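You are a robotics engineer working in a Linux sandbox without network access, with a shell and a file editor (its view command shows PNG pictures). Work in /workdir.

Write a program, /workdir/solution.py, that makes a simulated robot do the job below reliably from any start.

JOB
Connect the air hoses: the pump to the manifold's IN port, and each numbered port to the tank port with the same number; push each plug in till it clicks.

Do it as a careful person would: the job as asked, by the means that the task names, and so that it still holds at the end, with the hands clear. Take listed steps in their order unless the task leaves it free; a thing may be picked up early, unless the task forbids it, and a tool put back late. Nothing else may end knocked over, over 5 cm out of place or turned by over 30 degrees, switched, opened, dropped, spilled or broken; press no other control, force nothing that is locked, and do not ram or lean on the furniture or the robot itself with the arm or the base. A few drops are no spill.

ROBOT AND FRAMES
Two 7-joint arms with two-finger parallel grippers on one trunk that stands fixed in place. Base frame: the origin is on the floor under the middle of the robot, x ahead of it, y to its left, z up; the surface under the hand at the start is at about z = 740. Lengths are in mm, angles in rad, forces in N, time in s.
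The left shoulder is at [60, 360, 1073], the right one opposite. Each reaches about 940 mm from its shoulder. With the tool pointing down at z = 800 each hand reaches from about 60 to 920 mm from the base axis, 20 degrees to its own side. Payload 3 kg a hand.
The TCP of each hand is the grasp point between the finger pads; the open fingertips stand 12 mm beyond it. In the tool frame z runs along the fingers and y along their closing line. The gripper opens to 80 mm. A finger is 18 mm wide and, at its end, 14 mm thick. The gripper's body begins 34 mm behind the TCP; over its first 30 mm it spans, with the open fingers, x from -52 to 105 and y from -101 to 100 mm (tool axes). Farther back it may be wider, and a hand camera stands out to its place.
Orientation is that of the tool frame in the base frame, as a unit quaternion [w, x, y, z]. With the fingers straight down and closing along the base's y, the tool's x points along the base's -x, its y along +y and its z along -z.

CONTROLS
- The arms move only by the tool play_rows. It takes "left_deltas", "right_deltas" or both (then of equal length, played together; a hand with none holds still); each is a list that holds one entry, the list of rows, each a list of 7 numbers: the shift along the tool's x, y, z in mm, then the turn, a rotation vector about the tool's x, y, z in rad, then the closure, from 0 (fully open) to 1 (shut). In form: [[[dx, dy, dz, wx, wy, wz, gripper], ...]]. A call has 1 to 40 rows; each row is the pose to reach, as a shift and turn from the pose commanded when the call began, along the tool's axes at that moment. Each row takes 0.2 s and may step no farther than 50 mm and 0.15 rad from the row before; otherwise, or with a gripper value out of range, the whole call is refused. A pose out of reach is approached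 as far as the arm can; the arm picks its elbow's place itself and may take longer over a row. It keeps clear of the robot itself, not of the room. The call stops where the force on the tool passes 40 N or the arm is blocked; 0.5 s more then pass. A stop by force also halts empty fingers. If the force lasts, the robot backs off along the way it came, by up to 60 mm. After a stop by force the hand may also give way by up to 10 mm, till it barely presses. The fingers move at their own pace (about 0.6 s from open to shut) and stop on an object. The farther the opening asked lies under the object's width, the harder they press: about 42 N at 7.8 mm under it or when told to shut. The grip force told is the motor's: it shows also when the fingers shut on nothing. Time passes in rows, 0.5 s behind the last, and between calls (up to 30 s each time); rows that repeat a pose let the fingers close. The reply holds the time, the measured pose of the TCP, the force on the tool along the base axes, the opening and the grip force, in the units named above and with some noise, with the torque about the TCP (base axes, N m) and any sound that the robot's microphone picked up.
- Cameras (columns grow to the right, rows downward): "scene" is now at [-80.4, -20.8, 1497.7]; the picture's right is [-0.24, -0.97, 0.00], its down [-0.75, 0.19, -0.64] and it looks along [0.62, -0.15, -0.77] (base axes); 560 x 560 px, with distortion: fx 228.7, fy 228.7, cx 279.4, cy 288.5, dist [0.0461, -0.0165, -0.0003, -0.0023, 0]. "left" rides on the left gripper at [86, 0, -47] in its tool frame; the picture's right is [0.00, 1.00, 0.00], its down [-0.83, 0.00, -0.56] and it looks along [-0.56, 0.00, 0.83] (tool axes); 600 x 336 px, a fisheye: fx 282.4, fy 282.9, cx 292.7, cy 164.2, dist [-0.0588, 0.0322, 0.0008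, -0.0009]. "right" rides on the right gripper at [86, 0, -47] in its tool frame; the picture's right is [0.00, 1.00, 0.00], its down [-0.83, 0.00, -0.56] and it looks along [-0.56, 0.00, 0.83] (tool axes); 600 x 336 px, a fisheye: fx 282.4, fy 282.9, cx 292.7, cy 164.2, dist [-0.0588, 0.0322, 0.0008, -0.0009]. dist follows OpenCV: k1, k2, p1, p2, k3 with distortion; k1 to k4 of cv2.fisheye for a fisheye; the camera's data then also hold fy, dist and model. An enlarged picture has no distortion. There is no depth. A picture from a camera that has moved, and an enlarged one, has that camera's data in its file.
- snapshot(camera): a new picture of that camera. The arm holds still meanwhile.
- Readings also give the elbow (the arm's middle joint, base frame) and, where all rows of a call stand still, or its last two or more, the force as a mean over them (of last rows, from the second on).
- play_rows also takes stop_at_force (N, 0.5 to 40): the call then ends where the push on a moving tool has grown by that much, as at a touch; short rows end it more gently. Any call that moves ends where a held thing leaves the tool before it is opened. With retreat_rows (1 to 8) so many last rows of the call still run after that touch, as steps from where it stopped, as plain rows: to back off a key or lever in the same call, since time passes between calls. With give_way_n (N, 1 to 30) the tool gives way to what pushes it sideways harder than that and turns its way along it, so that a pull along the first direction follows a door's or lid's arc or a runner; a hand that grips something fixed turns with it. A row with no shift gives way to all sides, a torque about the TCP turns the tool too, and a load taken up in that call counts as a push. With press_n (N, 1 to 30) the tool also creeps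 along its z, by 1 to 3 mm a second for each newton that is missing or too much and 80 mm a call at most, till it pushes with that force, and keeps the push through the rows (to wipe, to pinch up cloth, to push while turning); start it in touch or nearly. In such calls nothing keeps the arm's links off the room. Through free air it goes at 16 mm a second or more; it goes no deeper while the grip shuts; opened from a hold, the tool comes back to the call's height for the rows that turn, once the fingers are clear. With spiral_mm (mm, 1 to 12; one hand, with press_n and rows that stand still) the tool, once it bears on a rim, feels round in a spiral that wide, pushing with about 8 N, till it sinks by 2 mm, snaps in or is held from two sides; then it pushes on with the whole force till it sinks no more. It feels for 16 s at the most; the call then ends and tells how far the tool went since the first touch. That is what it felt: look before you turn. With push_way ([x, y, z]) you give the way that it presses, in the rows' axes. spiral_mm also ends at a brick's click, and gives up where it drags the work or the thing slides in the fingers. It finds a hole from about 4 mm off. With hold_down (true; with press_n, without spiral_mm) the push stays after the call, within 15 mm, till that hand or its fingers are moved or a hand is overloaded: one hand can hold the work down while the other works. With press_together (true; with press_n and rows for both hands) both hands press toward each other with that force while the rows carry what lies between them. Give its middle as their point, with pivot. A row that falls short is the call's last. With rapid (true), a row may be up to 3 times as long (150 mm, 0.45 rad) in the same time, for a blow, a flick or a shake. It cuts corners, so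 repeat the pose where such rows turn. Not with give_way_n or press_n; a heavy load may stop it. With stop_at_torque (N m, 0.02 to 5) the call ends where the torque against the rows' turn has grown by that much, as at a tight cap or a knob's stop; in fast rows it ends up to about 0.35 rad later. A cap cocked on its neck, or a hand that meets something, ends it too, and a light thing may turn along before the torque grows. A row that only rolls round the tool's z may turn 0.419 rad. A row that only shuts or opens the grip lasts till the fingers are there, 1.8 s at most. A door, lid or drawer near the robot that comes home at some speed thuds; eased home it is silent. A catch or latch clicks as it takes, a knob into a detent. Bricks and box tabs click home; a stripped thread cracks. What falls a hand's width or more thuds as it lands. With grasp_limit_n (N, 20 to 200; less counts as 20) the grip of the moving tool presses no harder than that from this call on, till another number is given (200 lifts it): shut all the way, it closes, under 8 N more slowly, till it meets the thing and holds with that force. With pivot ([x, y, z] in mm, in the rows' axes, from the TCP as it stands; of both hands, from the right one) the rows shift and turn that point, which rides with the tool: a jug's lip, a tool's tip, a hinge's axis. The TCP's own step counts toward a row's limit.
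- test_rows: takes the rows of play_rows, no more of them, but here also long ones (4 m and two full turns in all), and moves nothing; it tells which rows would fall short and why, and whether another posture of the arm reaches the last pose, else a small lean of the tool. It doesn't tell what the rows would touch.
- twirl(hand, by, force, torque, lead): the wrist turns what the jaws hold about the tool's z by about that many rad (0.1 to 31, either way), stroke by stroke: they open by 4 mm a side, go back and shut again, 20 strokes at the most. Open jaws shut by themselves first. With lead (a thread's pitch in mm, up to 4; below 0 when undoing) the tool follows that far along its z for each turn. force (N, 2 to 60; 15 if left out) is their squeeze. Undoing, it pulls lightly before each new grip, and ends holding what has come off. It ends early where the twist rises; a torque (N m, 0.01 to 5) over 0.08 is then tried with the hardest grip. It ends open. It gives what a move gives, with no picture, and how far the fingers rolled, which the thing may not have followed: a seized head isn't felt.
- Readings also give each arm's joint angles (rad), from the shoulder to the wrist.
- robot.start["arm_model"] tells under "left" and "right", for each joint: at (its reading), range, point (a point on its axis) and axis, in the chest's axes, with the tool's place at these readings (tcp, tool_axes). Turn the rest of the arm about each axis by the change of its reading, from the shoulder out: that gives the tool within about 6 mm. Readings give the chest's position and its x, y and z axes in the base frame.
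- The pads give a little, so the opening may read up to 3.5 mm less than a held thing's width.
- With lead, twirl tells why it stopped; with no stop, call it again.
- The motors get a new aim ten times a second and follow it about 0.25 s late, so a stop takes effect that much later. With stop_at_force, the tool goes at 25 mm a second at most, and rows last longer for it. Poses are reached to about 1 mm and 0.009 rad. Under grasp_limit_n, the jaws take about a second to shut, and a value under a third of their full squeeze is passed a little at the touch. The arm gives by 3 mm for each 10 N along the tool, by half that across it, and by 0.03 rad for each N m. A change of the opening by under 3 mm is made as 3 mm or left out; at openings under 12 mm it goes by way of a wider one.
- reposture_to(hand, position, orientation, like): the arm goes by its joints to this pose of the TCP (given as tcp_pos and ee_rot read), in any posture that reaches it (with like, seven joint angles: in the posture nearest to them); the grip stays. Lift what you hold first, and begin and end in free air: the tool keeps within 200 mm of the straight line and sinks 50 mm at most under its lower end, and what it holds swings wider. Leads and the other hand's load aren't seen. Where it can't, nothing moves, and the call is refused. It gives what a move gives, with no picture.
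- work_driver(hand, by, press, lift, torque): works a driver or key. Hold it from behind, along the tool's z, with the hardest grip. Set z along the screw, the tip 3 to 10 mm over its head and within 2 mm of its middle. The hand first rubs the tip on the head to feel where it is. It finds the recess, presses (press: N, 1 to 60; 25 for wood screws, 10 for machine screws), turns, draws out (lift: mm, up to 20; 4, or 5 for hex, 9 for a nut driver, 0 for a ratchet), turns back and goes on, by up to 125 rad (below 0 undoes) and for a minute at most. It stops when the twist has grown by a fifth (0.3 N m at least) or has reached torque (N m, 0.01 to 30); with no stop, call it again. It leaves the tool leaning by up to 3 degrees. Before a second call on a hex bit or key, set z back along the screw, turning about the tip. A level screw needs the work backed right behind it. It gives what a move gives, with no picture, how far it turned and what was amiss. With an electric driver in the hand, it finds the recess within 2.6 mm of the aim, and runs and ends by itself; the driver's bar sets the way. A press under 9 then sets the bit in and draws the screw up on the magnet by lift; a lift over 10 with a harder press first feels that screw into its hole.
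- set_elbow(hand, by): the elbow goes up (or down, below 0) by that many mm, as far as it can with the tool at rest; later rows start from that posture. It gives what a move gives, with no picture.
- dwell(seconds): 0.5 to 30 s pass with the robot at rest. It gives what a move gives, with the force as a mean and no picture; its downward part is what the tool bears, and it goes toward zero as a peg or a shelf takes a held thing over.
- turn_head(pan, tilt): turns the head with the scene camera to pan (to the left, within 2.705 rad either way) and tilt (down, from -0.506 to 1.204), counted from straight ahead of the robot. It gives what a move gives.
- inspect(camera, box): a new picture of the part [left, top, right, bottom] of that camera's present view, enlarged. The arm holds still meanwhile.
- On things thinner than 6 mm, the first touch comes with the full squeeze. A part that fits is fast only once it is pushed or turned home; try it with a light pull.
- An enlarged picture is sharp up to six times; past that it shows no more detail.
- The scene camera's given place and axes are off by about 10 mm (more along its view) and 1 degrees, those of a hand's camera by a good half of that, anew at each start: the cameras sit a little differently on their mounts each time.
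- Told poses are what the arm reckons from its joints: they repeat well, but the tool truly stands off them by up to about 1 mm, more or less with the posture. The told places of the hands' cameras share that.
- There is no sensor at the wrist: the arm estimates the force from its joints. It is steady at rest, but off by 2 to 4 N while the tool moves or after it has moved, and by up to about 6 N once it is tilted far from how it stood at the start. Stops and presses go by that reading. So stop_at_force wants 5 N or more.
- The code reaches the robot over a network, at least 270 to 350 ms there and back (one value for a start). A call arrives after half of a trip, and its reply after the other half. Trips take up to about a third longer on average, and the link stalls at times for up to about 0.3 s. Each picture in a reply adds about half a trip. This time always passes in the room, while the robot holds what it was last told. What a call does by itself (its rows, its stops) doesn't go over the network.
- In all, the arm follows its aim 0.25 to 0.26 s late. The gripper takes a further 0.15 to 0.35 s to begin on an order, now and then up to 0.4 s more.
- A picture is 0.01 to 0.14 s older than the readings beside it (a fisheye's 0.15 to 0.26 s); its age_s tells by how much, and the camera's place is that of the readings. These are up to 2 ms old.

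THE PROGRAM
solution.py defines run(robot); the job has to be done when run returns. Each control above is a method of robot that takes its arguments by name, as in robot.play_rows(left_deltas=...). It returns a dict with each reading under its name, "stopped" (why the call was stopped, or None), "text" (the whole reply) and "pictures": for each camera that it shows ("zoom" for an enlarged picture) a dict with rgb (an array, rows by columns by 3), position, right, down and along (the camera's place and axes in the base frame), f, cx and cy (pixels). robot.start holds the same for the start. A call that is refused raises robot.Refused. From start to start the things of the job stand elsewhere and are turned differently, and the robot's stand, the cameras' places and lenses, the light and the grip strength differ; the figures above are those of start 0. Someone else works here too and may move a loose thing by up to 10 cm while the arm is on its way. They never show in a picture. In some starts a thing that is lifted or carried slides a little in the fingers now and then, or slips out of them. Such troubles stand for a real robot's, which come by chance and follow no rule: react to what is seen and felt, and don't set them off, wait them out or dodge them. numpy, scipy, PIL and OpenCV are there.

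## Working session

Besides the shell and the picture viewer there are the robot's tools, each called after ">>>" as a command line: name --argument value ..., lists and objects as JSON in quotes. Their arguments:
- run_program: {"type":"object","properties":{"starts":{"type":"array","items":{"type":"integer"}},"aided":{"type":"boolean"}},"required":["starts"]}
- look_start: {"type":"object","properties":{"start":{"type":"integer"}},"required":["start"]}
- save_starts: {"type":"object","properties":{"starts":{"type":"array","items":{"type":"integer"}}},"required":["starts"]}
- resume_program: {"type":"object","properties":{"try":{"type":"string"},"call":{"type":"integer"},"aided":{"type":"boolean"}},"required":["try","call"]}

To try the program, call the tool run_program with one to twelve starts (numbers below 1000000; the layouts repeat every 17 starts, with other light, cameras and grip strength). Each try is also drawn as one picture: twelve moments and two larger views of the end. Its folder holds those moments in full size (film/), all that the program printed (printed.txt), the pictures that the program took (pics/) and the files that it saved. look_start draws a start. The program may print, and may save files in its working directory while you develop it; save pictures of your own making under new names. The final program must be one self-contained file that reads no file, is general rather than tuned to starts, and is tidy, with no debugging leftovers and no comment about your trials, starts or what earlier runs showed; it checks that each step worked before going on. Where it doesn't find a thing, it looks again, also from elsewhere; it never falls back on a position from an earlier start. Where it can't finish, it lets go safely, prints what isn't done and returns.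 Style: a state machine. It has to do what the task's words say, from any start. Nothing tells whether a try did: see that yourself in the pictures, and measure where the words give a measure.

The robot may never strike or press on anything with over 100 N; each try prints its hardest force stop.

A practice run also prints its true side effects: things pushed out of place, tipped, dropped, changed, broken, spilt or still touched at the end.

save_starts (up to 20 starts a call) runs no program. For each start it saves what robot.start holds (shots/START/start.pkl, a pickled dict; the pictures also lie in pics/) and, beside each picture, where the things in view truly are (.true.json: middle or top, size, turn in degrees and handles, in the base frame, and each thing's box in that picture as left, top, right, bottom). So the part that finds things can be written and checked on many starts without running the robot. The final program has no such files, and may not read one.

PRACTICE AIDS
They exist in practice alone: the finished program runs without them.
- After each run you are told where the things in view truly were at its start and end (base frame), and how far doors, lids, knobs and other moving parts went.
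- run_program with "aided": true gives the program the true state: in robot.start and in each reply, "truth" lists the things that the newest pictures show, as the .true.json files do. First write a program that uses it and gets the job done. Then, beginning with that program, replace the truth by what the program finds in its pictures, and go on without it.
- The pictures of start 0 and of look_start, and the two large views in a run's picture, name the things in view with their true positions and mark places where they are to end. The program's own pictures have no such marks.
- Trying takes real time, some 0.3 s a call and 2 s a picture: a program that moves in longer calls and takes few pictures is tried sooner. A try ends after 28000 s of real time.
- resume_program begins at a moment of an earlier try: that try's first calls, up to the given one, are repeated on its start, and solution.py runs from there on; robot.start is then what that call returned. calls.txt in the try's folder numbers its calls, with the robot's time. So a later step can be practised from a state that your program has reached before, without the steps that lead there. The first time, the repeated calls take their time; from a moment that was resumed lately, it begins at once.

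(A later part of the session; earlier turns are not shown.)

View /workdir/tmp/m0.png

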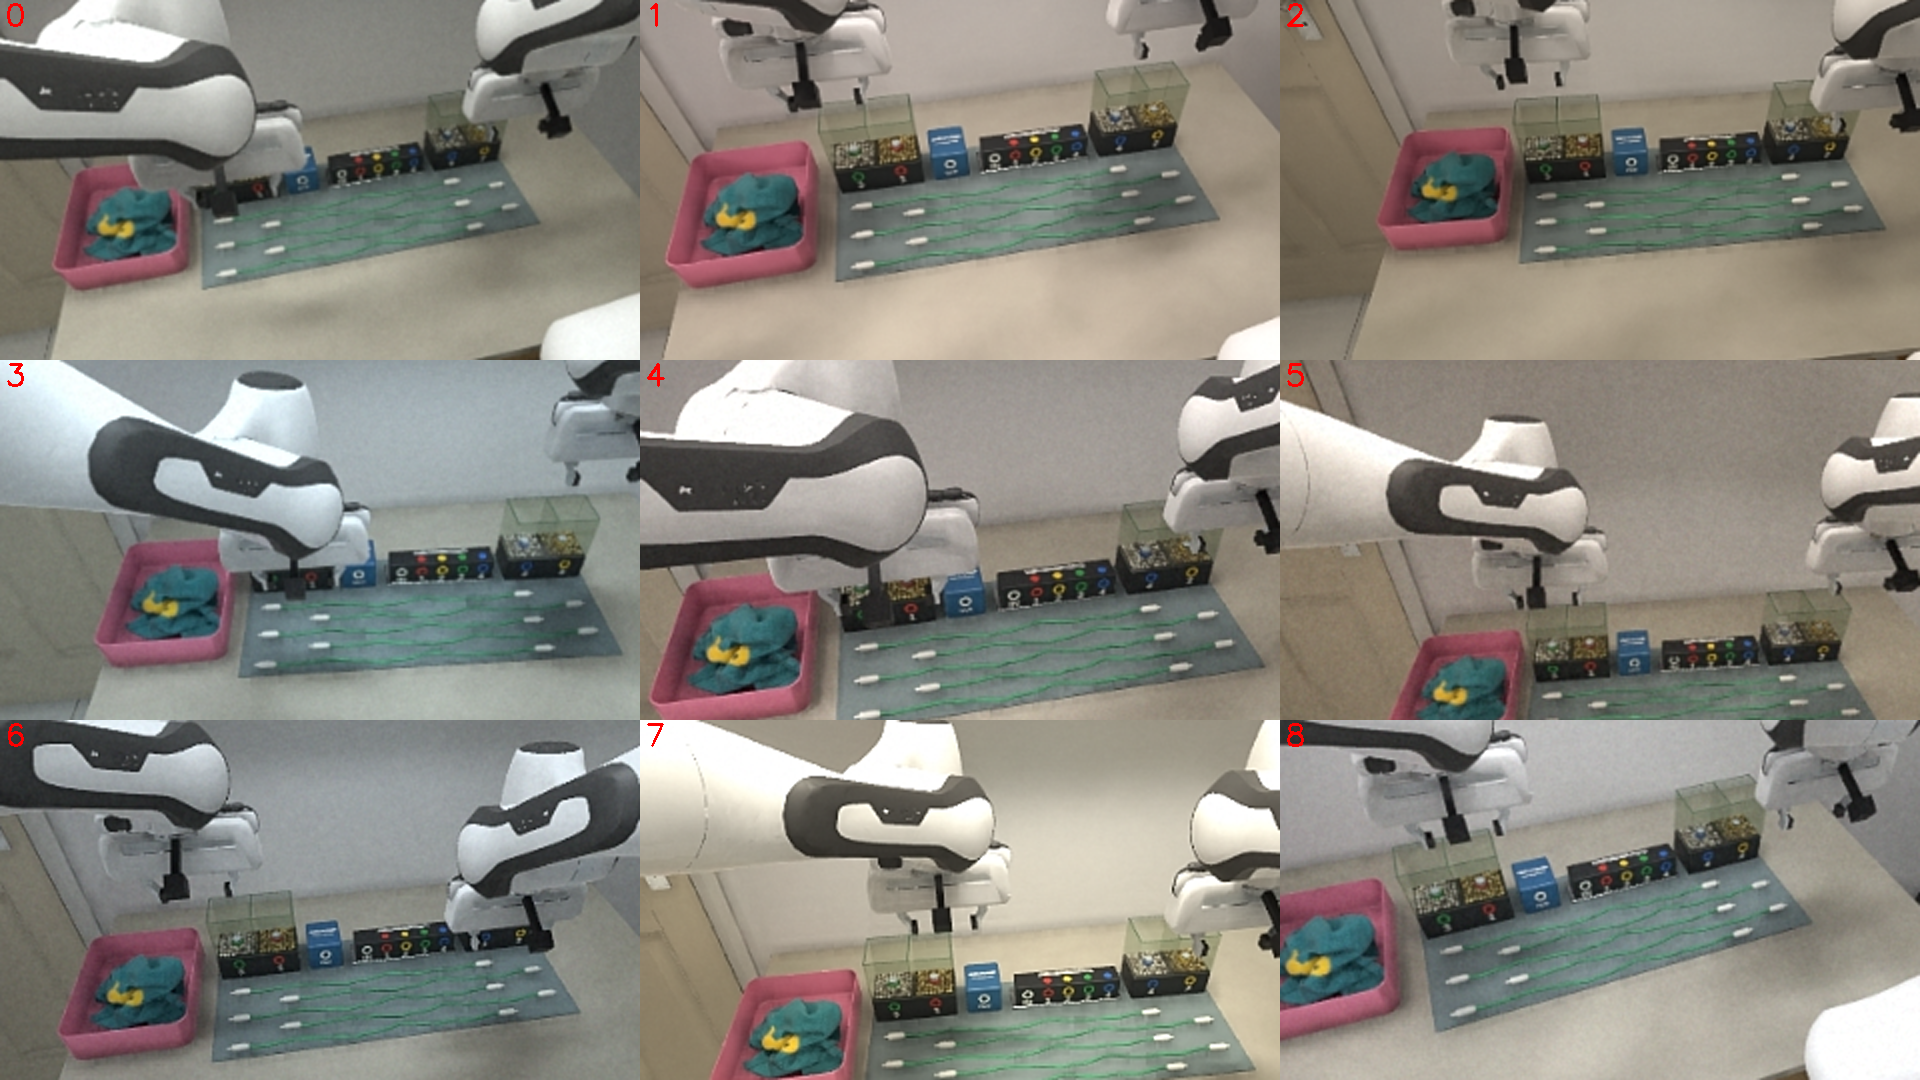

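View /workdir/tmp/h0.png

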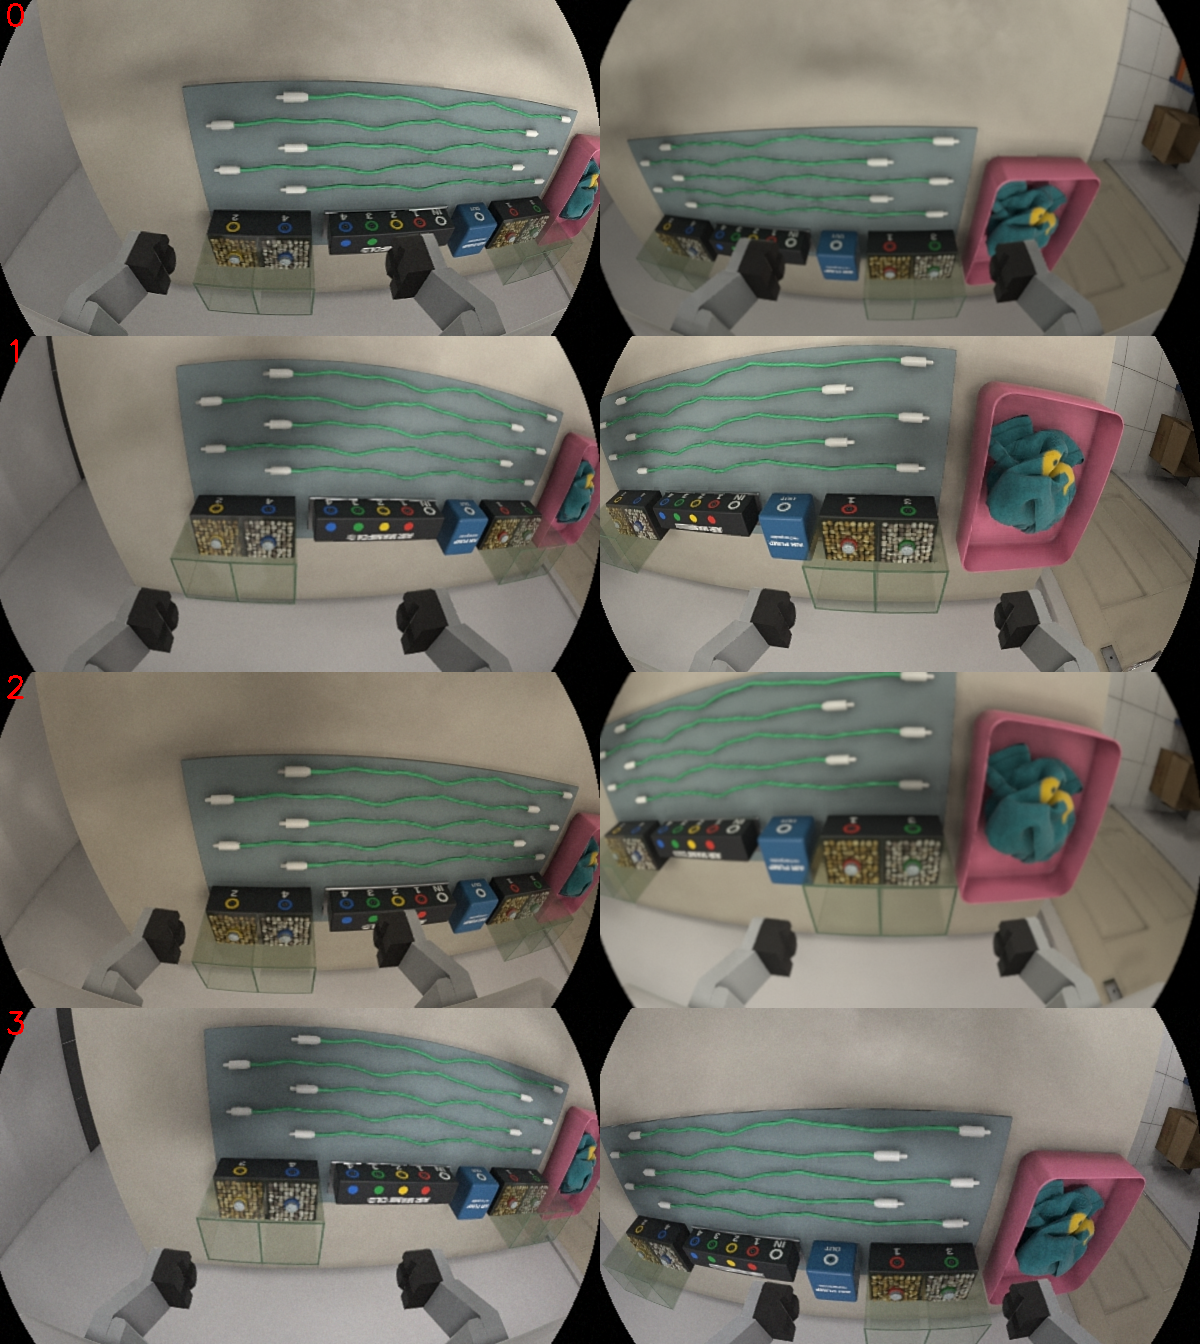

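View /workdir/tmp/m1.png

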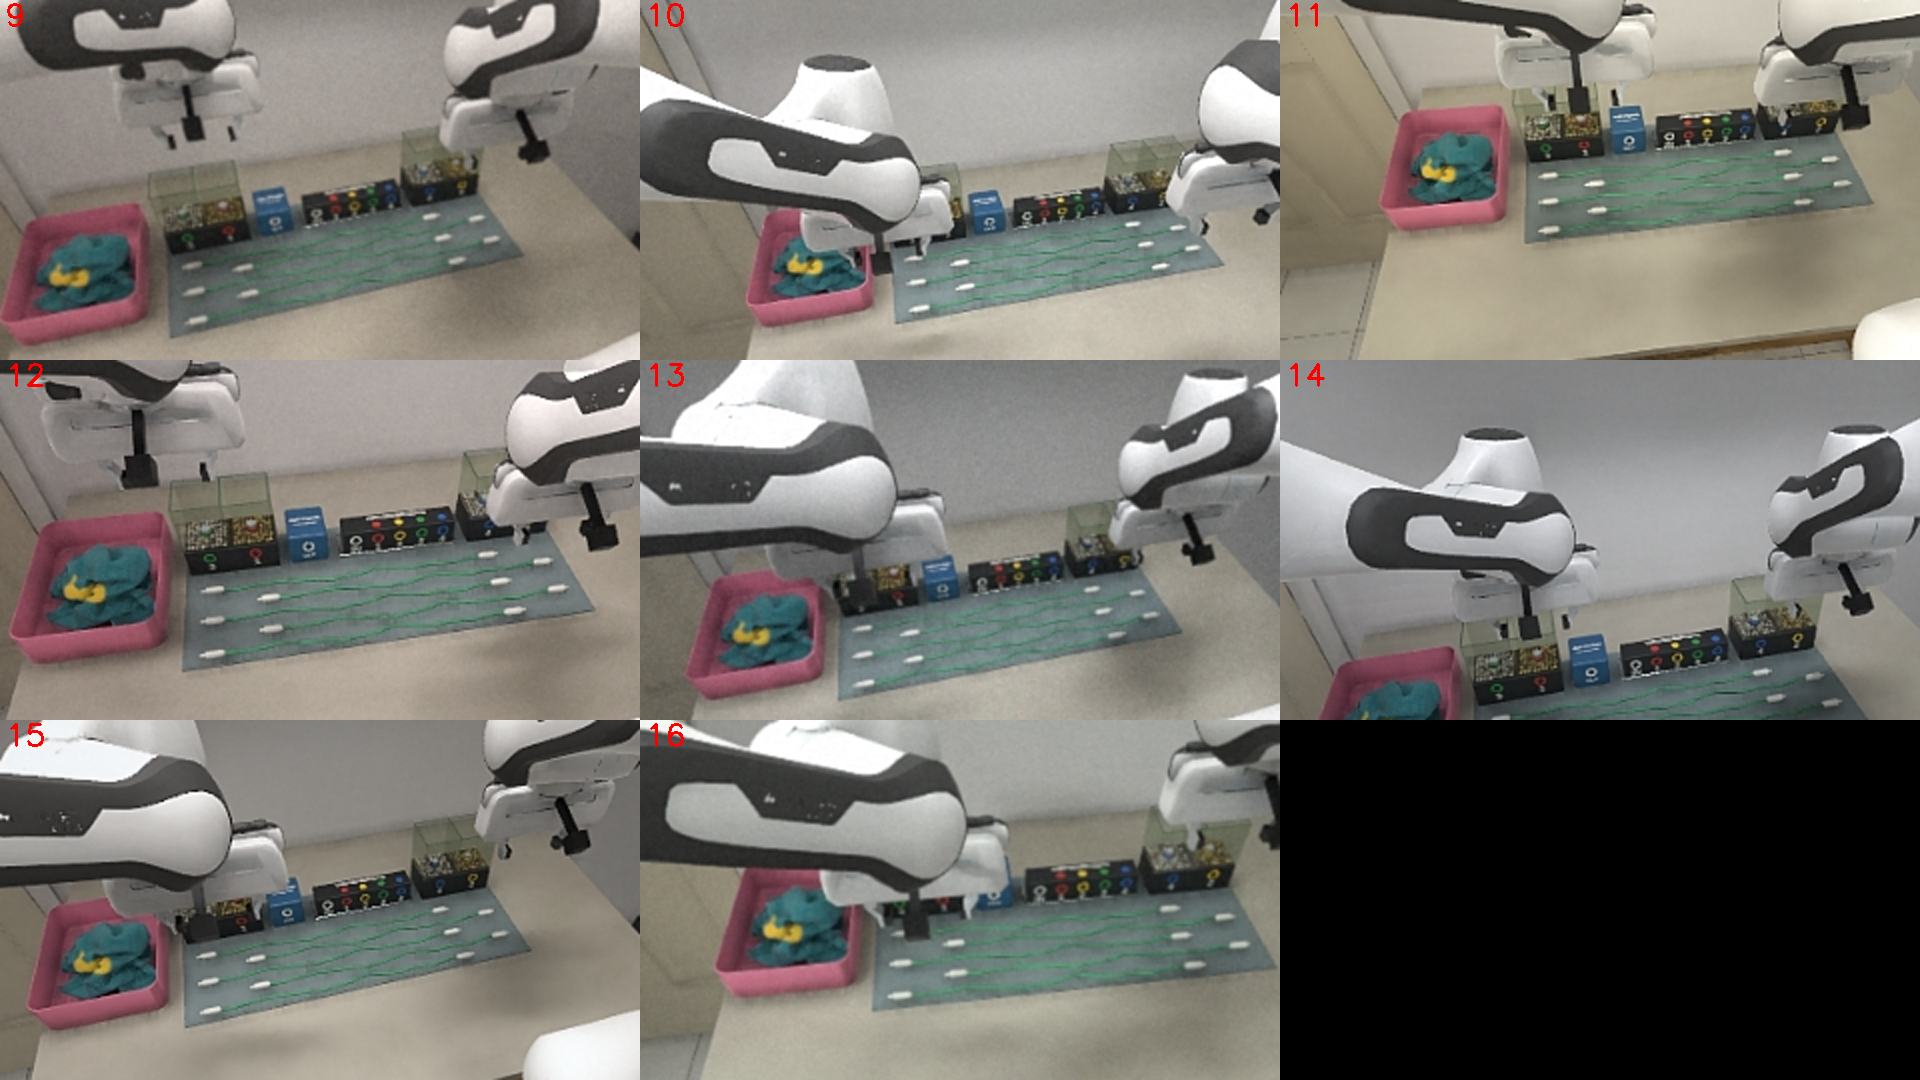

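```bash
cd /workdir; cat > solution.py <<'E'
import numpy as np, json, cv2
from scipy.spatial.transform import Rotation as Ro
def qR(q): return Ro.from_quat([q[1],q[2],q[3],q[0]]).as_matrix()
def toolR(yaw=0,tilt=0):
    D=np.diag([-1.,1,-1])
    return Ro.from_euler('z',yaw).as_matrix()@Ro.from_euler('y',-tilt).as_matrix()@D
def run(robot):
    st=robot.start
    print([a for a in dir(robot) if not a.startswith('_')])
    print(json.dumps([t for t in st.get('truth',[]) if 'hose' not in t['name']]) if isinstance(st.get('truth'),list) else st.get('truth'))
    P={h:(np.array(st[h+'_tcp_pos']),qR(st[h+'_ee_rot'])) for h in ('left','right')}
    def go(h,p,R,g=0):
        p0,R0=P[h]; d=R0.T@(np.array(p)-p0); w=Ro.from_matrix(R0.T@R).as_rotvec()
        n=int(max(np.linalg.norm(d)/35,np.linalg.norm(w)/0.12))+1
        rows=[[*(d*(i+1)/n),*(w*(i+1)/n),g] for i in range(n)]
        r=robot.play_rows(**{h+'_deltas':[[list(map(float,x)) for x in rows]]})
        P[h]=(np.array(p,float),R)
        print(r['text']); print(list(r.keys()), list(r['pictures'].keys()))
        return r
    go('left',[450,300,1050],toolR())
    r=robot.snapshot(camera='scene'); print(r['text']); print([t for t in r['truth'] if 'hose' not in t['name']])
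    r=robot.inspect(camera='scene',box=[180,200,360,320]); print(r['text']); print({k:v for k,v in r['pictures']['zoom'].items() if k!='rgb'},r['pictures']['zoom']['rgb'].shape)
    for y in (-450,-230):
        go('right',[660,y,830],toolR())
        r=robot.snapshot(camera='right'); print([t for t in r['truth'] if 'hose' not in t['name']])
        r=robot.inspect(camera='right',box=[170,100,430,300]); print({k:v for k,v in r['pictures']['zoom'].items() if k!='rgb'},r['pictures']['zoom']['rgb'].shape)
    go('right',[660,-230,810],toolR(0,0.5))
    r=robot.snapshot(camera='right')
    r=robot.inspect(camera='right',box=[170,60,430,260])
    go('right',[575,-496,800],toolR())
    r=robot.snapshot(camera='right')
    r=robot.inspect(camera='right',box=[220,120,380,240])
    go('right',[500,-450,1000],toolR())
    for y in (90,-50):
        go('left',[660,y,830],toolR())
        r=robot.snapshot(camera='left'); print([t for t in r['truth'] if 'hose' not in t['name']])
        r=robot.inspect(camera='left',box=[170,100,430,300])
E
```

```text
(no output)
```

>>> run_program --starts '[0]' --aided true

```text
start 0: the program ran to its end; ended at 25 s after 22 calls; force stops 0; side effects: none; picture: runs/003_start0/film.png
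truly, at the start (base frame, mm): green air hose middle [687.0, -126.0, 748.0]; hose plug middle [685.0, 144.0, 751.0], turned -164.0 degrees; hose plug middle [688.0, -395.0, 752.0], turned -32.0 degrees; green air hose middle [649.0, -226.0, 748.0]; hose plug middle [648.0, 44.0, 751.0], turned -164.0 degrees; hose plug middle [651.0, -495.0, 752.0], turned -32.0 degrees; green air hose middle [611.0, -126.0, 748.0]; hose plug middle [609.0, 143.0, 751.0], turned -164.0 degrees; hose plug middle [612.0, -395.0, 751.0], turned -9.0 degrees; green air hose middle [573.0, -226.0, 748.0]; hose plug middle [572.0, 43.0, 751.0], turned -156.0 degrees; hose plug middle [575.0, -496.0, 751.0], turned -9.0 degrees; green air hose middle [535.0, -126.0, 748.0]; hose plug middle [533.0, 143.0, 751.0], turned -155.0 degrees; hose plug middle [536.0, -396.0, 751.0], turned -9.0 degrees; blue and yellow twin tank middle [784.0, -450.0, 822.0], turned -90.0 degrees
truly, at the end (base frame, mm): green air hose middle [687.0, -126.0, 748.0]; hose plug middle [685.0, 144.0, 751.0], turned -164.0 degrees; hose plug middle [688.0, -395.0, 752.0], turned -32.0 degrees; green air hose middle [649.0, -226.0, 748.0]; hose plug middle [648.0, 44.0, 751.0], turned -164.0 degrees; hose plug middle [651.0, -495.0, 752.0], turned -32.0 degrees; green air hose middle [611.0, -126.0, 748.0]; hose plug middle [609.0, 143.0, 751.0], turned -164.0 degrees; hose plug middle [612.0, -395.0, 751.0], turned -9.0 degrees; green air hose middle [573.0, -226.0, 748.0]; hose plug middle [572.0, 43.0, 751.0], turned -156.0 degrees; hose plug middle [575.0, -496.0, 751.0], turned -9.0 degrees; green air hose middle [535.0, -126.0, 748.0]; hose plug middle [533.0, 143.0, 751.0], turned -155.0 degrees; hose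 plug middle [536.0, -396.0, 751.0], turned -9.0 degrees; air pump middle [781.0, -43.0, 779.0], turned -90.0 degrees
tcp_pos: [499.4, -450.5, 1000.2]
right_ee_rot: [0.002, 0.0, 1.0, 0.002]
right_wrist_force: [-0.4, -1.9, -0.2]
right_moment: [0.11, 0.04, -0.06]
right_finger_gap: 80.1
right_finger_force: 0.0
right_joint angles: [-0.456, -0.206, 0.25, 2.494, 0.073, 0.848, -0.258]
right_elbow: [81.0, -348.0, 1399.0]
left joints allow a turn about the tool's z of: [4.538, -2.094]
chest position: [-0.1, 0.2, 1072.9]
chest axes: [[1.0, -0.0001, 0.0001], [0.0001, 1.0, -0.0001], [-0.0001, 0.0001, 1.0]]
head pan, tilt: [-0.244, 0.881]
['stopped', 'text', 't', 'left_tcp_pos', 'left_ee_rot', 'left_wrist_force', 'left_moment', 'left_finger_gap', 'left_finger_force', 'left_joint angles', 'left_elbow', 'right_tcp_pos', 'right_ee_rot', 'right_wrist_force', 'right_moment', 'right_finger_gap', 'right_finger_force', 'right_joint angles', 'right_elbow', "left joints allow a turn about the tool's z of", 'chest position', 'chest axes', 'head pan, tilt', 'truth', 'pictures'] []
[{'name': 'green and red twin tank', 'centre': [780.0, 100.0, 822.0], 'size': [170.0, 90.0, 155.0], 'yaw': -90.0, 'tilt': 0, 'foot_top_z': [745.0, 900.0]}]
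t: 24.0
left_tcp_pos: [660.0, -50.1, 830.0]
left_ee_rot: [0.0, 0.0, 1.0, 0.001]
left_wrist_force: [0.6, 1.0, 0.3]
left_moment: [-0.13, 0.09, 0.12]
left_finger_gap: 80.1
left_finger_force: 0.1
left_joint angles: [0.627, 0.848, -0.035, 1.419, 0.031, 0.876, 0.585]
left_elbow: [298.0, 191.1, 1220.1]
right_tcp_pos: [499.5, -450.6, 1000.2]
right_ee_rot: [0.002, 0.0, 1.0, 0.002]
right_wrist_force: [-0.9, -1.4, 0.4]
right_moment: [0.0, -0.03, -0.07]
right_finger_gap: 80.1
right_finger_force: 0.1
right_joint angles: [-0.456, -0.206, 0.25, 2.492, 0.073, 0.848, -0.258]
right_elbow: [81.0, -348.0, 1399.0]
left joints allow a turn about the tool's z of: [4.712, -1.745]
chest position: [-0.1, 0.2, 1072.9]
chest axes: [[1.0, 0.0, 0.0001], [0.0, 1.0, -0.0001], [-0.0001, 0.0001, 1.0]]
head pan, tilt: [-0.244, 0.881]
['stopped', 'text', 't', 'left_tcp_pos', 'left_ee_rot', 'left_wrist_force', 'left_moment', 'left_finger_gap', 'left_finger_force', 'left_joint angles', 'left_elbow', 'right_tcp_pos', 'right_ee_rot', 'right_wrist_force', 'right_moment', 'right_finger_gap', 'right_finger_force', 'right_joint angles', 'right_elbow', "left joints allow a turn about the tool's z of", 'chest position', 'chest axes', 'head pan, tilt', 'truth', 'pictures'] []
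[{'name': 'air pump', 'centre': [781.0, -43.0, 779.0], 'size': [75.0, 90.0, 68.0], 'yaw': -90.0, 'tilt': 0, 'foot_top_z': [745.0, 813.0]}]
```

```bash
cd /workdir; ls runs/003_start0 runs/003_start0/pics; cat runs/003_start0/calls.txt | cut -c1-150; grep -v -E "^(left_|right_|chest|head|t:|\['stopped)" runs/003_start0/printed.txt | cut -c1-700
```

```text
runs/003_start0:
calls.txt
film
film.png
pics
printed.txt
solution.py

runs/003_start0/pics:
000_left.json
000_left.png
000_right.json
000_right.png
000_scene.json
000_scene.png
002_scene.json
002_scene.png
003_zoom.json
003_zoom.png
005_right.json
005_right.png
006_zoom.json
006_zoom.png
009_right.json
009_right.png
010_zoom.json
010_zoom.png
012_right.json
012_right.png
013_zoom.json
013_zoom.png
016_right.json
016_right.png
017_zoom.json
017_zoom.png
021_left.json
021_left.png
022_zoom.json
022_zoom.png
024_left.json
024_left.png
025_zoom.json
025_zoom.png
1 2.3 s play_rows
2 2.6 s snapshot
3 3.1 s inspect
4 5.8 s play_rows
5 6.1 s snapshot
6 6.6 s inspect
7 9.0 s play_rows
8 9.3 s snapshot
9 9.7 s inspect
10 11.7 s play_rows
11 12.0 s snapshot
12 12.5 s inspect
13 15.1 s play_rows
14 15.4 s snapshot
15 15.8 s inspect
16 18.2 s play_rows
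17 21.2 s play_rows
18 21.5 s snapshot
19 22.0 s inspect
20 24.0 s play_rows
21 24.3 s snapshot
22 24.7 s inspect
['Refused', 'start']
[{"name": "blue and yellow twin tank", "centre": [784.0, -450.0, 822.0], "size": [170.0, 90.0, 155.0], "yaw": -90.0, "tilt": 0, "foot_top_z": [745.0, 900.0]}]
left joints allow a turn about the tool's z of: [4.712, -2.793]
taken
[{'name': 'teal t-shirt', 'centre': [711.0, 329.0, 774.0], 'corners': [[635.0, 231.0, 763.0], [733.0, 241.0, 818.0], [816.0, 401.0, 746.0], [662.0, 422.0, 745.0]], 'top_z': 844.0, 'own_corners': [[723.0, 297.0, 752.0], [729.0, 323.0, 745.0], [797.0, 388.0, 745.0], [612.0, 302.0, 746.0]], 'lies_open': 0.21, 'neck': [694.0, 373.0, 746.0]}]
3.14 times; it has an f, cx and cy of its own
{'position': array([ -80.4,  -20.8, 1497.7]), 'right': array([-0.2419, -0.9703,  0.    ]), 'down': array([-0.749 ,  0.1867, -0.6357]), 'along': array([ 0.6169, -0.1538, -0.7719]), 'f': 717.1, 'cx': 308.1, 'cy': 368.4, 'age_s': 0.044} (560, 560, 3)
right joints allow a turn about the tool's z of: [2.793, -4.014]
[{'name': 'blue and yellow twin tank', 'centre': [784.0, -450.0, 822.0], 'size': [170.0, 90.0, 155.0], 'yaw': -90.0, 'tilt': 0, 'foot_top_z': [745.0, 900.0]}]
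{'position': array([ 573. , -451.2,  878.6]), 'right': array([-1.4e-03,  1.0e+00,  9.0e-04]), 'down': array([8.269e-01, 6.000e-04, 5.624e-01]), 'along': array([ 0.5624,  0.0016, -0.8269]), 'f': 536.7, 'cx': 279.5, 'cy': 210.5, 'age_s': 0.178} (600, 600, 3)
right joints allow a turn about the tool's z of: [2.443, -4.363]
[{'name': 'grey rubber mat', 'centre': [675.0, -176.0, 742.0], 'size': [740.0, 320.0, 5.0], 'yaw': -90.0, 'tilt': 0, 'foot_top_z': [740.0, 745.0]}]
{'position': array([ 573. , -231.3,  878.9]), 'right': array([-0.0014,  1.    ,  0.0011]), 'down': array([8.267e-01, 6.000e-04, 5.626e-01]), 'along': array([ 0.5626,  0.0018, -0.8267]), 'f': 536.7, 'cx': 279.5, 'cy': 210.5, 'age_s': 0.194} (600, 600, 3)
right joints allow a turn about the tool's z of: [2.967, -5.236]
right joints allow a turn about the tool's z of: [2.967, -4.014]
right joints allow a turn about the tool's z of: [2.443, -3.491]
left joints allow a turn about the tool's z of: [4.538, -2.094]
[{'name': 'green and red twin tank', 'centre': [780.0, 100.0, 822.0], 'size': [170.0, 90.0, 155.0], 'yaw': -90.0, 'tilt': 0, 'foot_top_z': [745.0, 900.0]}]
left joints allow a turn about the tool's z of: [4.712, -1.745]
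[{'name': 'air pump', 'centre': [781.0, -43.0, 779.0], 'size': [75.0, 90.0, 68.0], 'yaw': -90.0, 'tilt': 0, 'foot_top_z': [745.0, 813.0]}]
```

```bash
cd /workdir; cat > tmp/tile.py <<'E'
import sys,cv2,numpy as np,os
def tile(files,out,cols=3,scale=1.0):
    ims=[]
    for f in files:
        im=cv2.imread(f)
        if scale!=1: im=cv2.resize(im,None,fx=scale,fy=scale,interpolation=cv2.INTER_AREA if scale<1 else cv2.INTER_CUBIC)
        cv2.putText(im,os.path.basename(f),(5,18),0,0.55,(0,0,255),2); ims.append(im)
    rows=[]
    for i in range(0,len(ims),cols):
        r=ims[i:i+cols]; H=max(a.shape[0] for a in r)
        rows.append(np.hstack([np.pad(a,((0,H-a.shape[0]),(0,0),(0,0))) for a in r]))
    W=max(r.shape[1] for r in rows)
    cv2.imwrite(out,np.vstack([np.pad(r,((0,0),(0,W-r.shape[1]),(0,0))) for r in rows]))
if __name__=='__main__':
    tile(sys.argv[4:],sys.argv[1],int(sys.argv[2]),float(sys.argv[3]))
E
P=runs/003_start0/pics; python3 tmp/tile.py tmp/a.png 3 1 $P/005_right.png $P/009_right.png $P/012_right.png $P/006_zoom.png $P/010_zoom.png $P/013_zoom.png; python3 tmp/tile.py tmp/b.png 3 1 $P/016_right.png $P/021_left.png $P/024_left.png $P/017_zoom.png $P/022_zoom.png $P/003_zoom.png
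```

```text
(no output)
```

View /workdir/tmp/a.png

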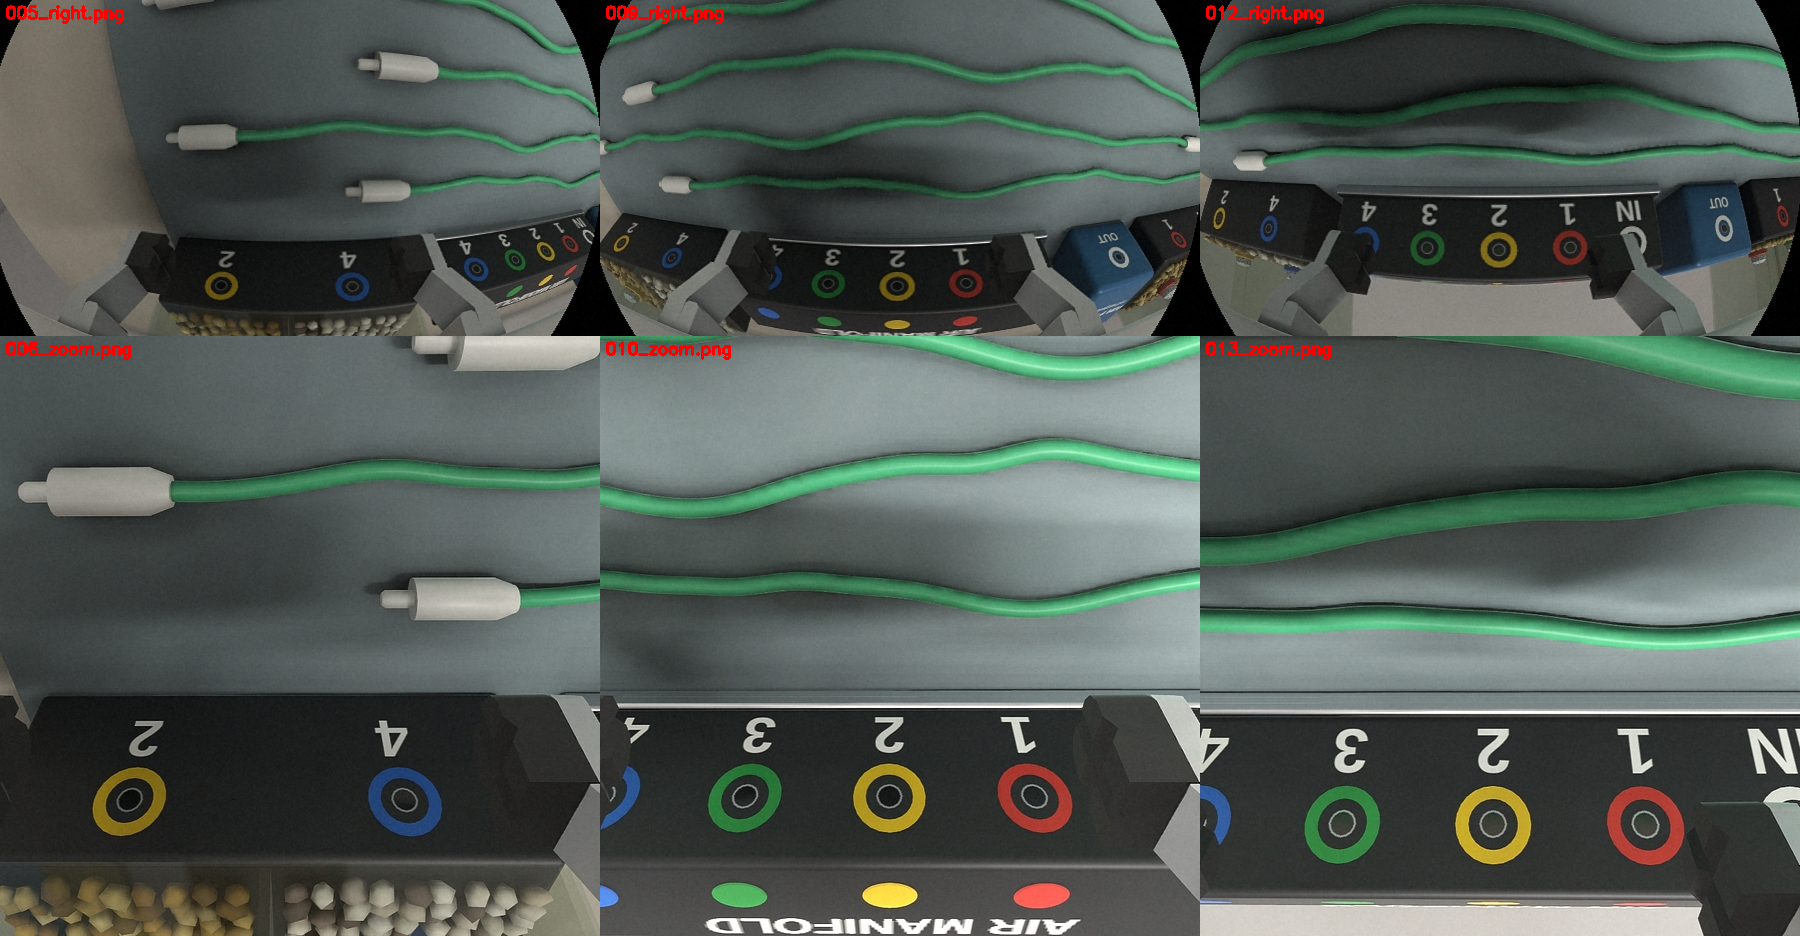

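View /workdir/tmp/b.png

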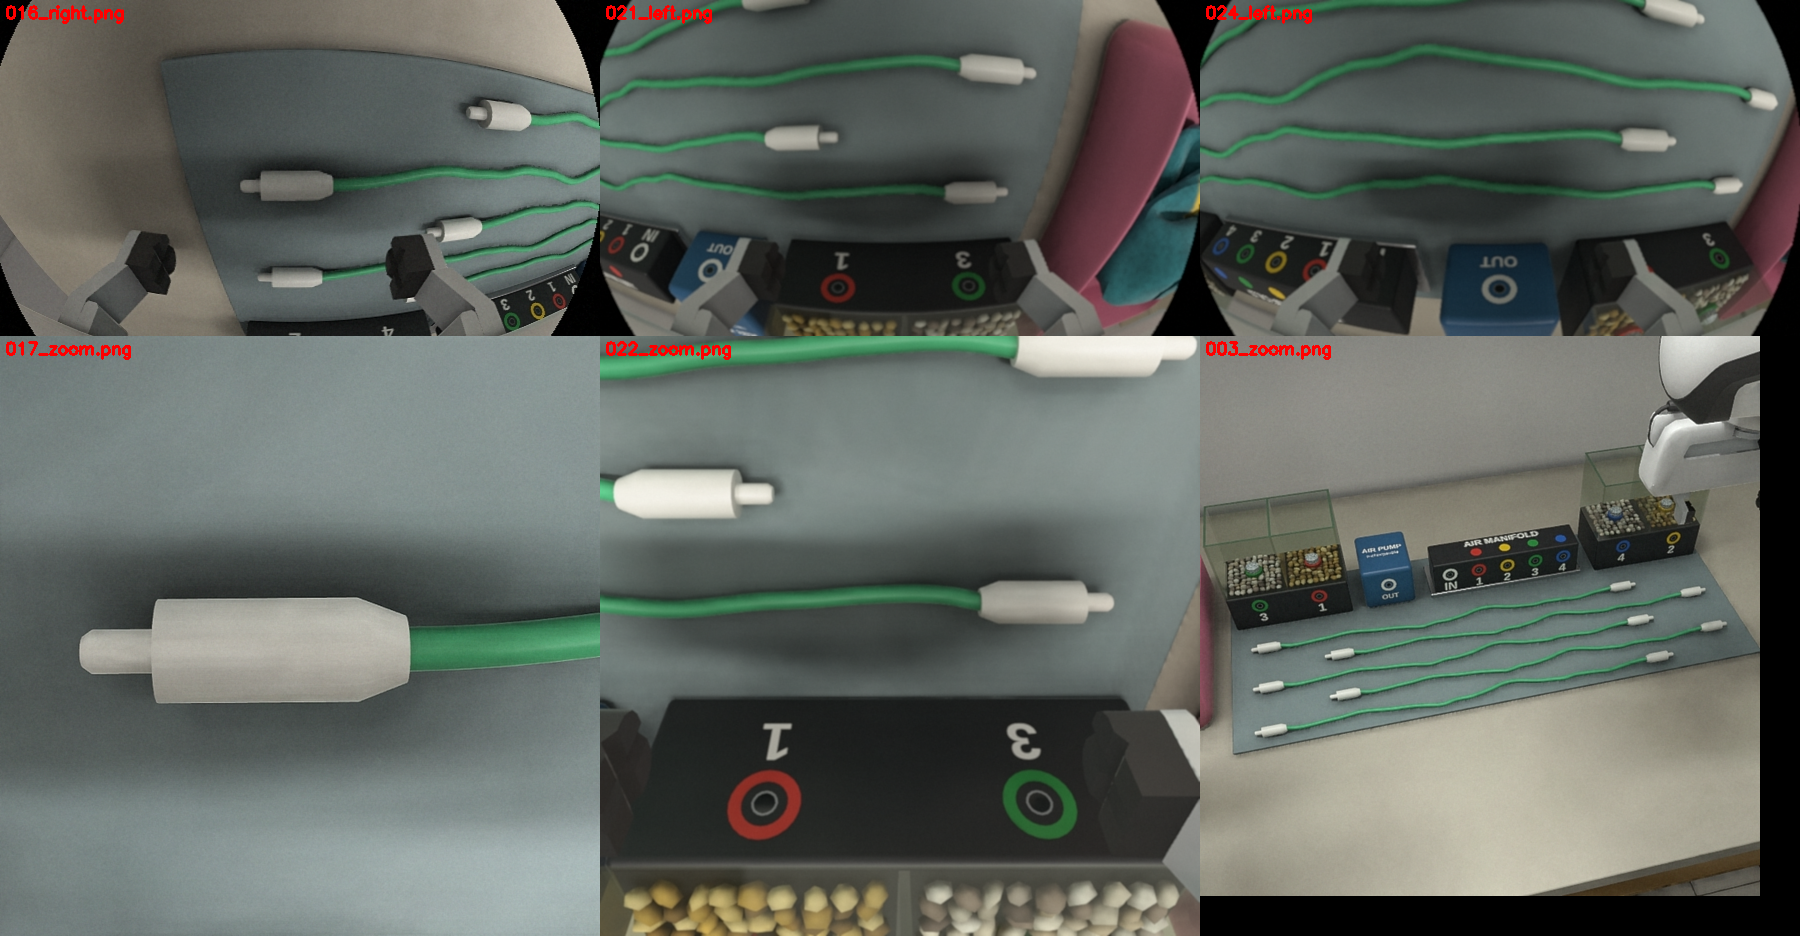

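```bash
cd /workdir; cat > tmp/lib0.py <<'E'
import numpy as np, json, cv2
from scipy.spatial.transform import Rotation as Ro
np.set_printoptions(precision=1,suppress=True,linewidth=200)
def qR(q): return Ro.from_quat([q[1],q[2],q[3],q[0]]).as_matrix()
def toolR(yaw=0,tilt=0):
    D=np.diag([-1.,1,-1])
    return Ro.from_euler('z',yaw).as_matrix()@Ro.from_euler('y',-tilt).as_matrix()@D
class Rb:
    def __init__(s,robot):
        s.r=robot; st=robot.start; s.last=st
        s.P={h:(np.array(st[h+'_tcp_pos']),qR(st[h+'_ee_rot'])) for h in ('left','right')}
        s.g={h:(1-st[h+'_finger_gap']/80 if st[h+'_finger_force']<5 else 1) for h in s.P}
        s.g={h:min(1,max(0,v)) for h,v in s.g.items()}
    def go(s,h,p=None,R=None,g=None,step=35,hold=0,quiet=False,**kw):
        p0,R0=s.P[h]
        p=p0 if p is None else np.array(p,float); R=R0 if R is None else R
        g=s.g[h] if g is None else g; s.g[h]=g
        d=R0.T@(p-p0); w=Ro.from_matrix(R0.T@R).as_rotvec()
        n=int(max(np.linalg.norm(d)/step,np.linalg.norm(w)/0.12))+1
        rows=[[*(d*(i+1)/n),*(w*(i+1)/n),g] for i in range(n)]
        rows+=[rows[-1]]*hold
        r=s.r.play_rows(**{h+'_deltas':[[list(map(float,x)) for x in rows]]},**kw)
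        s.P[h]=(p,R); s.last=r
        if r['stopped']: s.P[h]=(np.array(r[h+'_tcp_pos']),qR(r[h+'_ee_rot']))
        if not quiet: s.say(h,r)
        return r
    def say(s,h,r):
        extra=[l for l in r['text'].split('\n') if not l.startswith(('t:','left_','right_','chest','head','left joints','right joints'))]
        print(r['t'],h,r[h+'_tcp_pos'],r[h+'_ee_rot'],'F',r[h+'_wrist_force'],'M',r[h+'_moment'],'gap',r[h+'_finger_gap'],r[h+'_finger_force'],'stop',r['stopped'],extra)
    def zoom(s,cam,pt,half,ref):
        u=project(ref,pt)
        return s.r.inspect(camera=cam,box=[int(u[0]-half),int(u[1]-half),int(u[0]+half),int(u[1]+half)])
def project(c,P):
    P=np.asarray(P,float); d=P-np.array(c['position']); X=np.stack([d@np.array(c[k]) for k in('right','down','along')],-1)
    x=X[...,0]/X[...,2]; y=X[...,1]/X[...,2]
    m=c.get('model')
    if m=='fisheye':
        r=np.hypot(X[...,0],X[...,1]); th=np.arctan2(r,X[...,2]); k=c['dist']
        td=th*(1+k[0]*th**2+k[1]*th**4+k[2]*th**6+k[3]*th**8); x=X[...,0]/r*td; y=X[...,1]/r*td
    elif m=='radial':
        k=c['dist']; r2=x*x+y*y; f=1+k[0]*r2+k[1]*r2*r2; x,y=x*f+2*k[2]*x*y+k[3]*(r2+2*x*x), y*f+k[2]*(r2+2*y*y)+2*k[3]*x*y
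    return np.stack([c['f']*x+c['cx'],c.get('fy',c['f'])*y+c['cy']],-1)
def ray(c,u):
    u=np.asarray(u,float); x=(u[...,0]-c['cx'])/c['f']; y=(u[...,1]-c['cy'])/c.get('fy',c['f']); z=np.ones_like(x)
    if c.get('model')=='fisheye':
        td=np.hypot(x,y)+1e-12; th=td.copy(); k=c['dist']
        for _ in range(10): th=td/(1+k[0]*th**2+k[1]*th**4+k[2]*th**6+k[3]*th**8)
        x,y,z=x/td*np.sin(th),y/td*np.sin(th),np.cos(th)
    d=x[...,None]*np.array(c['right'])+y[...,None]*np.array(c['down'])+z[...,None]*np.array(c['along'])
    return d/np.linalg.norm(d,axis=-1,keepdims=True)
def hit(c,u,n,d0):
    d=ray(c,u); o=np.array(c['position']); n=np.array(n,float); t=(d0-o@n)/(d@n); return o+d*t[...,None]
E
cat tmp/lib0.py - > solution.py <<'E'
def run(robot):
    b=Rb(robot)
    b.go('left',[450,350,1050],toolR())
    C=np.array(robot.start['pictures']['scene']['position'])
    p=np.array([480,-200,1080.])
    v=p+[0,0,60]-C; v/=np.linalg.norm(v)
    z=np.array([0,0,-1.]); z=z-v*(z@v); z/=np.linalg.norm(z)
    for name,R in (('side',np.stack([np.cross(v,z),v,z],1)),('back',np.stack([-v,np.cross(z,-v),z],1))):
        b.go('right',p,R,g=0.8)
        r=robot.snapshot(camera='scene'); ref=r['pictures']['scene']
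        print(name,r['right_tcp_pos'],r['right_ee_rot'])
        b.zoom('scene',p-70*z,55,ref)
        b.zoom('scene',p-20*z,25,ref)
E
```

```text
(no output)
```

>>> run_program --starts '[0]'

```text
start 0: the program crashed; ended at 7 s after 3 calls; force stops 0; side effects: none; picture: runs/004_start0/film.png
truly, at the start (base frame, mm): green air hose middle [687.0, -126.0, 748.0]; hose plug middle [685.0, 144.0, 751.0], turned -164.0 degrees; hose plug middle [688.0, -395.0, 752.0], turned -32.0 degrees; green air hose middle [649.0, -226.0, 748.0]; hose plug middle [648.0, 44.0, 751.0], turned -164.0 degrees; hose plug middle [651.0, -495.0, 752.0], turned -32.0 degrees; green air hose middle [611.0, -126.0, 748.0]; hose plug middle [609.0, 143.0, 751.0], turned -164.0 degrees; hose plug middle [612.0, -395.0, 751.0], turned -9.0 degrees; green air hose middle [573.0, -226.0, 748.0]; hose plug middle [572.0, 43.0, 751.0], turned -156.0 degrees; hose plug middle [575.0, -496.0, 751.0], turned -9.0 degrees; green air hose middle [535.0, -126.0, 748.0]; hose plug middle [533.0, 143.0, 751.0], turned -155.0 degrees; hose plug middle [536.0, -396.0, 751.0], turned -9.0 degrees; blue and yellow twin tank middle [784.0, -450.0, 822.0], turned -90.0 degrees
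truly, at the end (base frame, mm): green air hose middle [687.0, -126.0, 748.0]; hose plug middle [685.0, 144.0, 751.0], turned -164.0 degrees; hose plug middle [688.0, -395.0, 752.0], turned -32.0 degrees; green air hose middle [649.0, -226.0, 748.0]; hose plug middle [648.0, 44.0, 751.0], turned -164.0 degrees; hose plug middle [651.0, -495.0, 752.0], turned -32.0 degrees; green air hose middle [611.0, -126.0, 748.0]; hose plug middle [609.0, 143.0, 751.0], turned -164.0 degrees; hose plug middle [612.0, -395.0, 751.0], turned -9.0 degrees; green air hose middle [573.0, -226.0, 748.0]; hose plug middle [572.0, 43.0, 751.0], turned -156.0 degrees; hose plug middle [575.0, -496.0, 751.0], turned -9.0 degrees; green air hose middle [535.0, -126.0, 748.0]; hose plug middle [533.0, 143.0, 751.0], turned -155.0 degrees; hose plug middle [536.0, -396.0, 751.0], turned -9.0 degrees; teal t-shirt middle [711.0, 329.0, 774.0], its own corners (two of the hem, then the upper outer ends) [[723.0, 297.0, 752.0], [729.0, 323.0, 745.0], [797.0, 388.0, 745.0], [612.0, 302.0, 746.0]], the middle of its top edge [694.0, 373.0, 746.0], 21% lying open
2.5 left [450.0, 350.5, 1049.5] [0.0, 0.001, 1.0, -0.002] F [1.0, -0.6, 1.0] M [0.07, 0.13, -0.06] gap 80.1 0.1 stop None []
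6.7 right [480.2, -200.6, 1079.3] [-0.217, 0.777, 0.568, -0.161] F [0.8, -1.5, 0.6] M [0.31, 0.18, -0.11] gap 16.7 0.1 stop None []
Traceback (most recent call last):
  File "solution.py", line 63, in run
    print(name,r['right_tcp_pos'],r['right_ee_rot'])
               ~^^^^^^^^^^^^^^^^^
KeyError: 'right_tcp_pos'
```

```bash
cd /workdir; sed -i "s/print(name,r\['right_tcp_pos'\],r\['right_ee_rot'\])/print(name,list(r.keys()))/" solution.py
```

```text
(no output)
```

>>> run_program --starts '[0]' --aided true

```text
start 0: the program ran to its end; ended at 13 s after 9 calls; force stops 0; side effects: none; picture: runs/005_start0/film.png
truly, at the start (base frame, mm): green air hose middle [687.0, -126.0, 748.0]; hose plug middle [685.0, 144.0, 751.0], turned -164.0 degrees; hose plug middle [688.0, -395.0, 752.0], turned -32.0 degrees; green air hose middle [649.0, -226.0, 748.0]; hose plug middle [648.0, 44.0, 751.0], turned -164.0 degrees; hose plug middle [651.0, -495.0, 752.0], turned -32.0 degrees; green air hose middle [611.0, -126.0, 748.0]; hose plug middle [609.0, 143.0, 751.0], turned -164.0 degrees; hose plug middle [612.0, -395.0, 751.0], turned -9.0 degrees; green air hose middle [573.0, -226.0, 748.0]; hose plug middle [572.0, 43.0, 751.0], turned -156.0 degrees; hose plug middle [575.0, -496.0, 751.0], turned -9.0 degrees; green air hose middle [535.0, -126.0, 748.0]; hose plug middle [533.0, 143.0, 751.0], turned -155.0 degrees; hose plug middle [536.0, -396.0, 751.0], turned -9.0 degrees; blue and yellow twin tank middle [784.0, -450.0, 822.0], turned -90.0 degrees
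truly, at the end (base frame, mm): green air hose middle [687.0, -126.0, 748.0]; hose plug middle [685.0, 144.0, 751.0], turned -164.0 degrees; hose plug middle [688.0, -395.0, 752.0], turned -32.0 degrees; green air hose middle [649.0, -226.0, 748.0]; hose plug middle [648.0, 44.0, 751.0], turned -164.0 degrees; hose plug middle [651.0, -495.0, 752.0], turned -32.0 degrees; green air hose middle [611.0, -126.0, 748.0]; hose plug middle [609.0, 143.0, 751.0], turned -164.0 degrees; hose plug middle [612.0, -395.0, 751.0], turned -9.0 degrees; green air hose middle [573.0, -226.0, 748.0]; hose plug middle [572.0, 43.0, 751.0], turned -156.0 degrees; hose plug middle [575.0, -496.0, 751.0], turned -9.0 degrees; green air hose middle [535.0, -126.0, 748.0]; hose plug middle [533.0, 143.0, 751.0], turned -155.0 degrees; hose plug middle [536.0, -396.0, 751.0], turned -9.0 degrees; teal t-shirt middle [711.0, 329.0, 774.0], its own corners (two of the hem, then the upper outer ends) [[723.0, 297.0, 752.0], [729.0, 323.0, 745.0], [797.0, 388.0, 745.0], [612.0, 302.0, 746.0]], the middle of its top edge [694.0, 373.0, 746.0], 21% lying open
2.5 left [450.0, 350.5, 1049.5] [0.0, 0.001, 1.0, -0.002] F [1.0, -0.6, 1.0] M [0.07, 0.13, -0.06] gap 80.1 0.1 stop None []
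6.7 right [480.2, -200.6, 1079.3] [-0.217, 0.777, 0.568, -0.161] F [0.8, -1.5, 0.6] M [0.31, 0.18, -0.11] gap 16.7 0.1 stop None []
side ['stopped', 'text', 'taken', 'truth', 'pictures']
11.8 right [479.6, -200.7, 1079.9] [-0.266, 0.148, 0.952, 0.042] F [1.8, -1.3, 2.7] M [0.09, 0.19, -0.04] gap 16.7 0.1 stop None []
back ['stopped', 'text', 'taken', 'truth', 'pictures']
```

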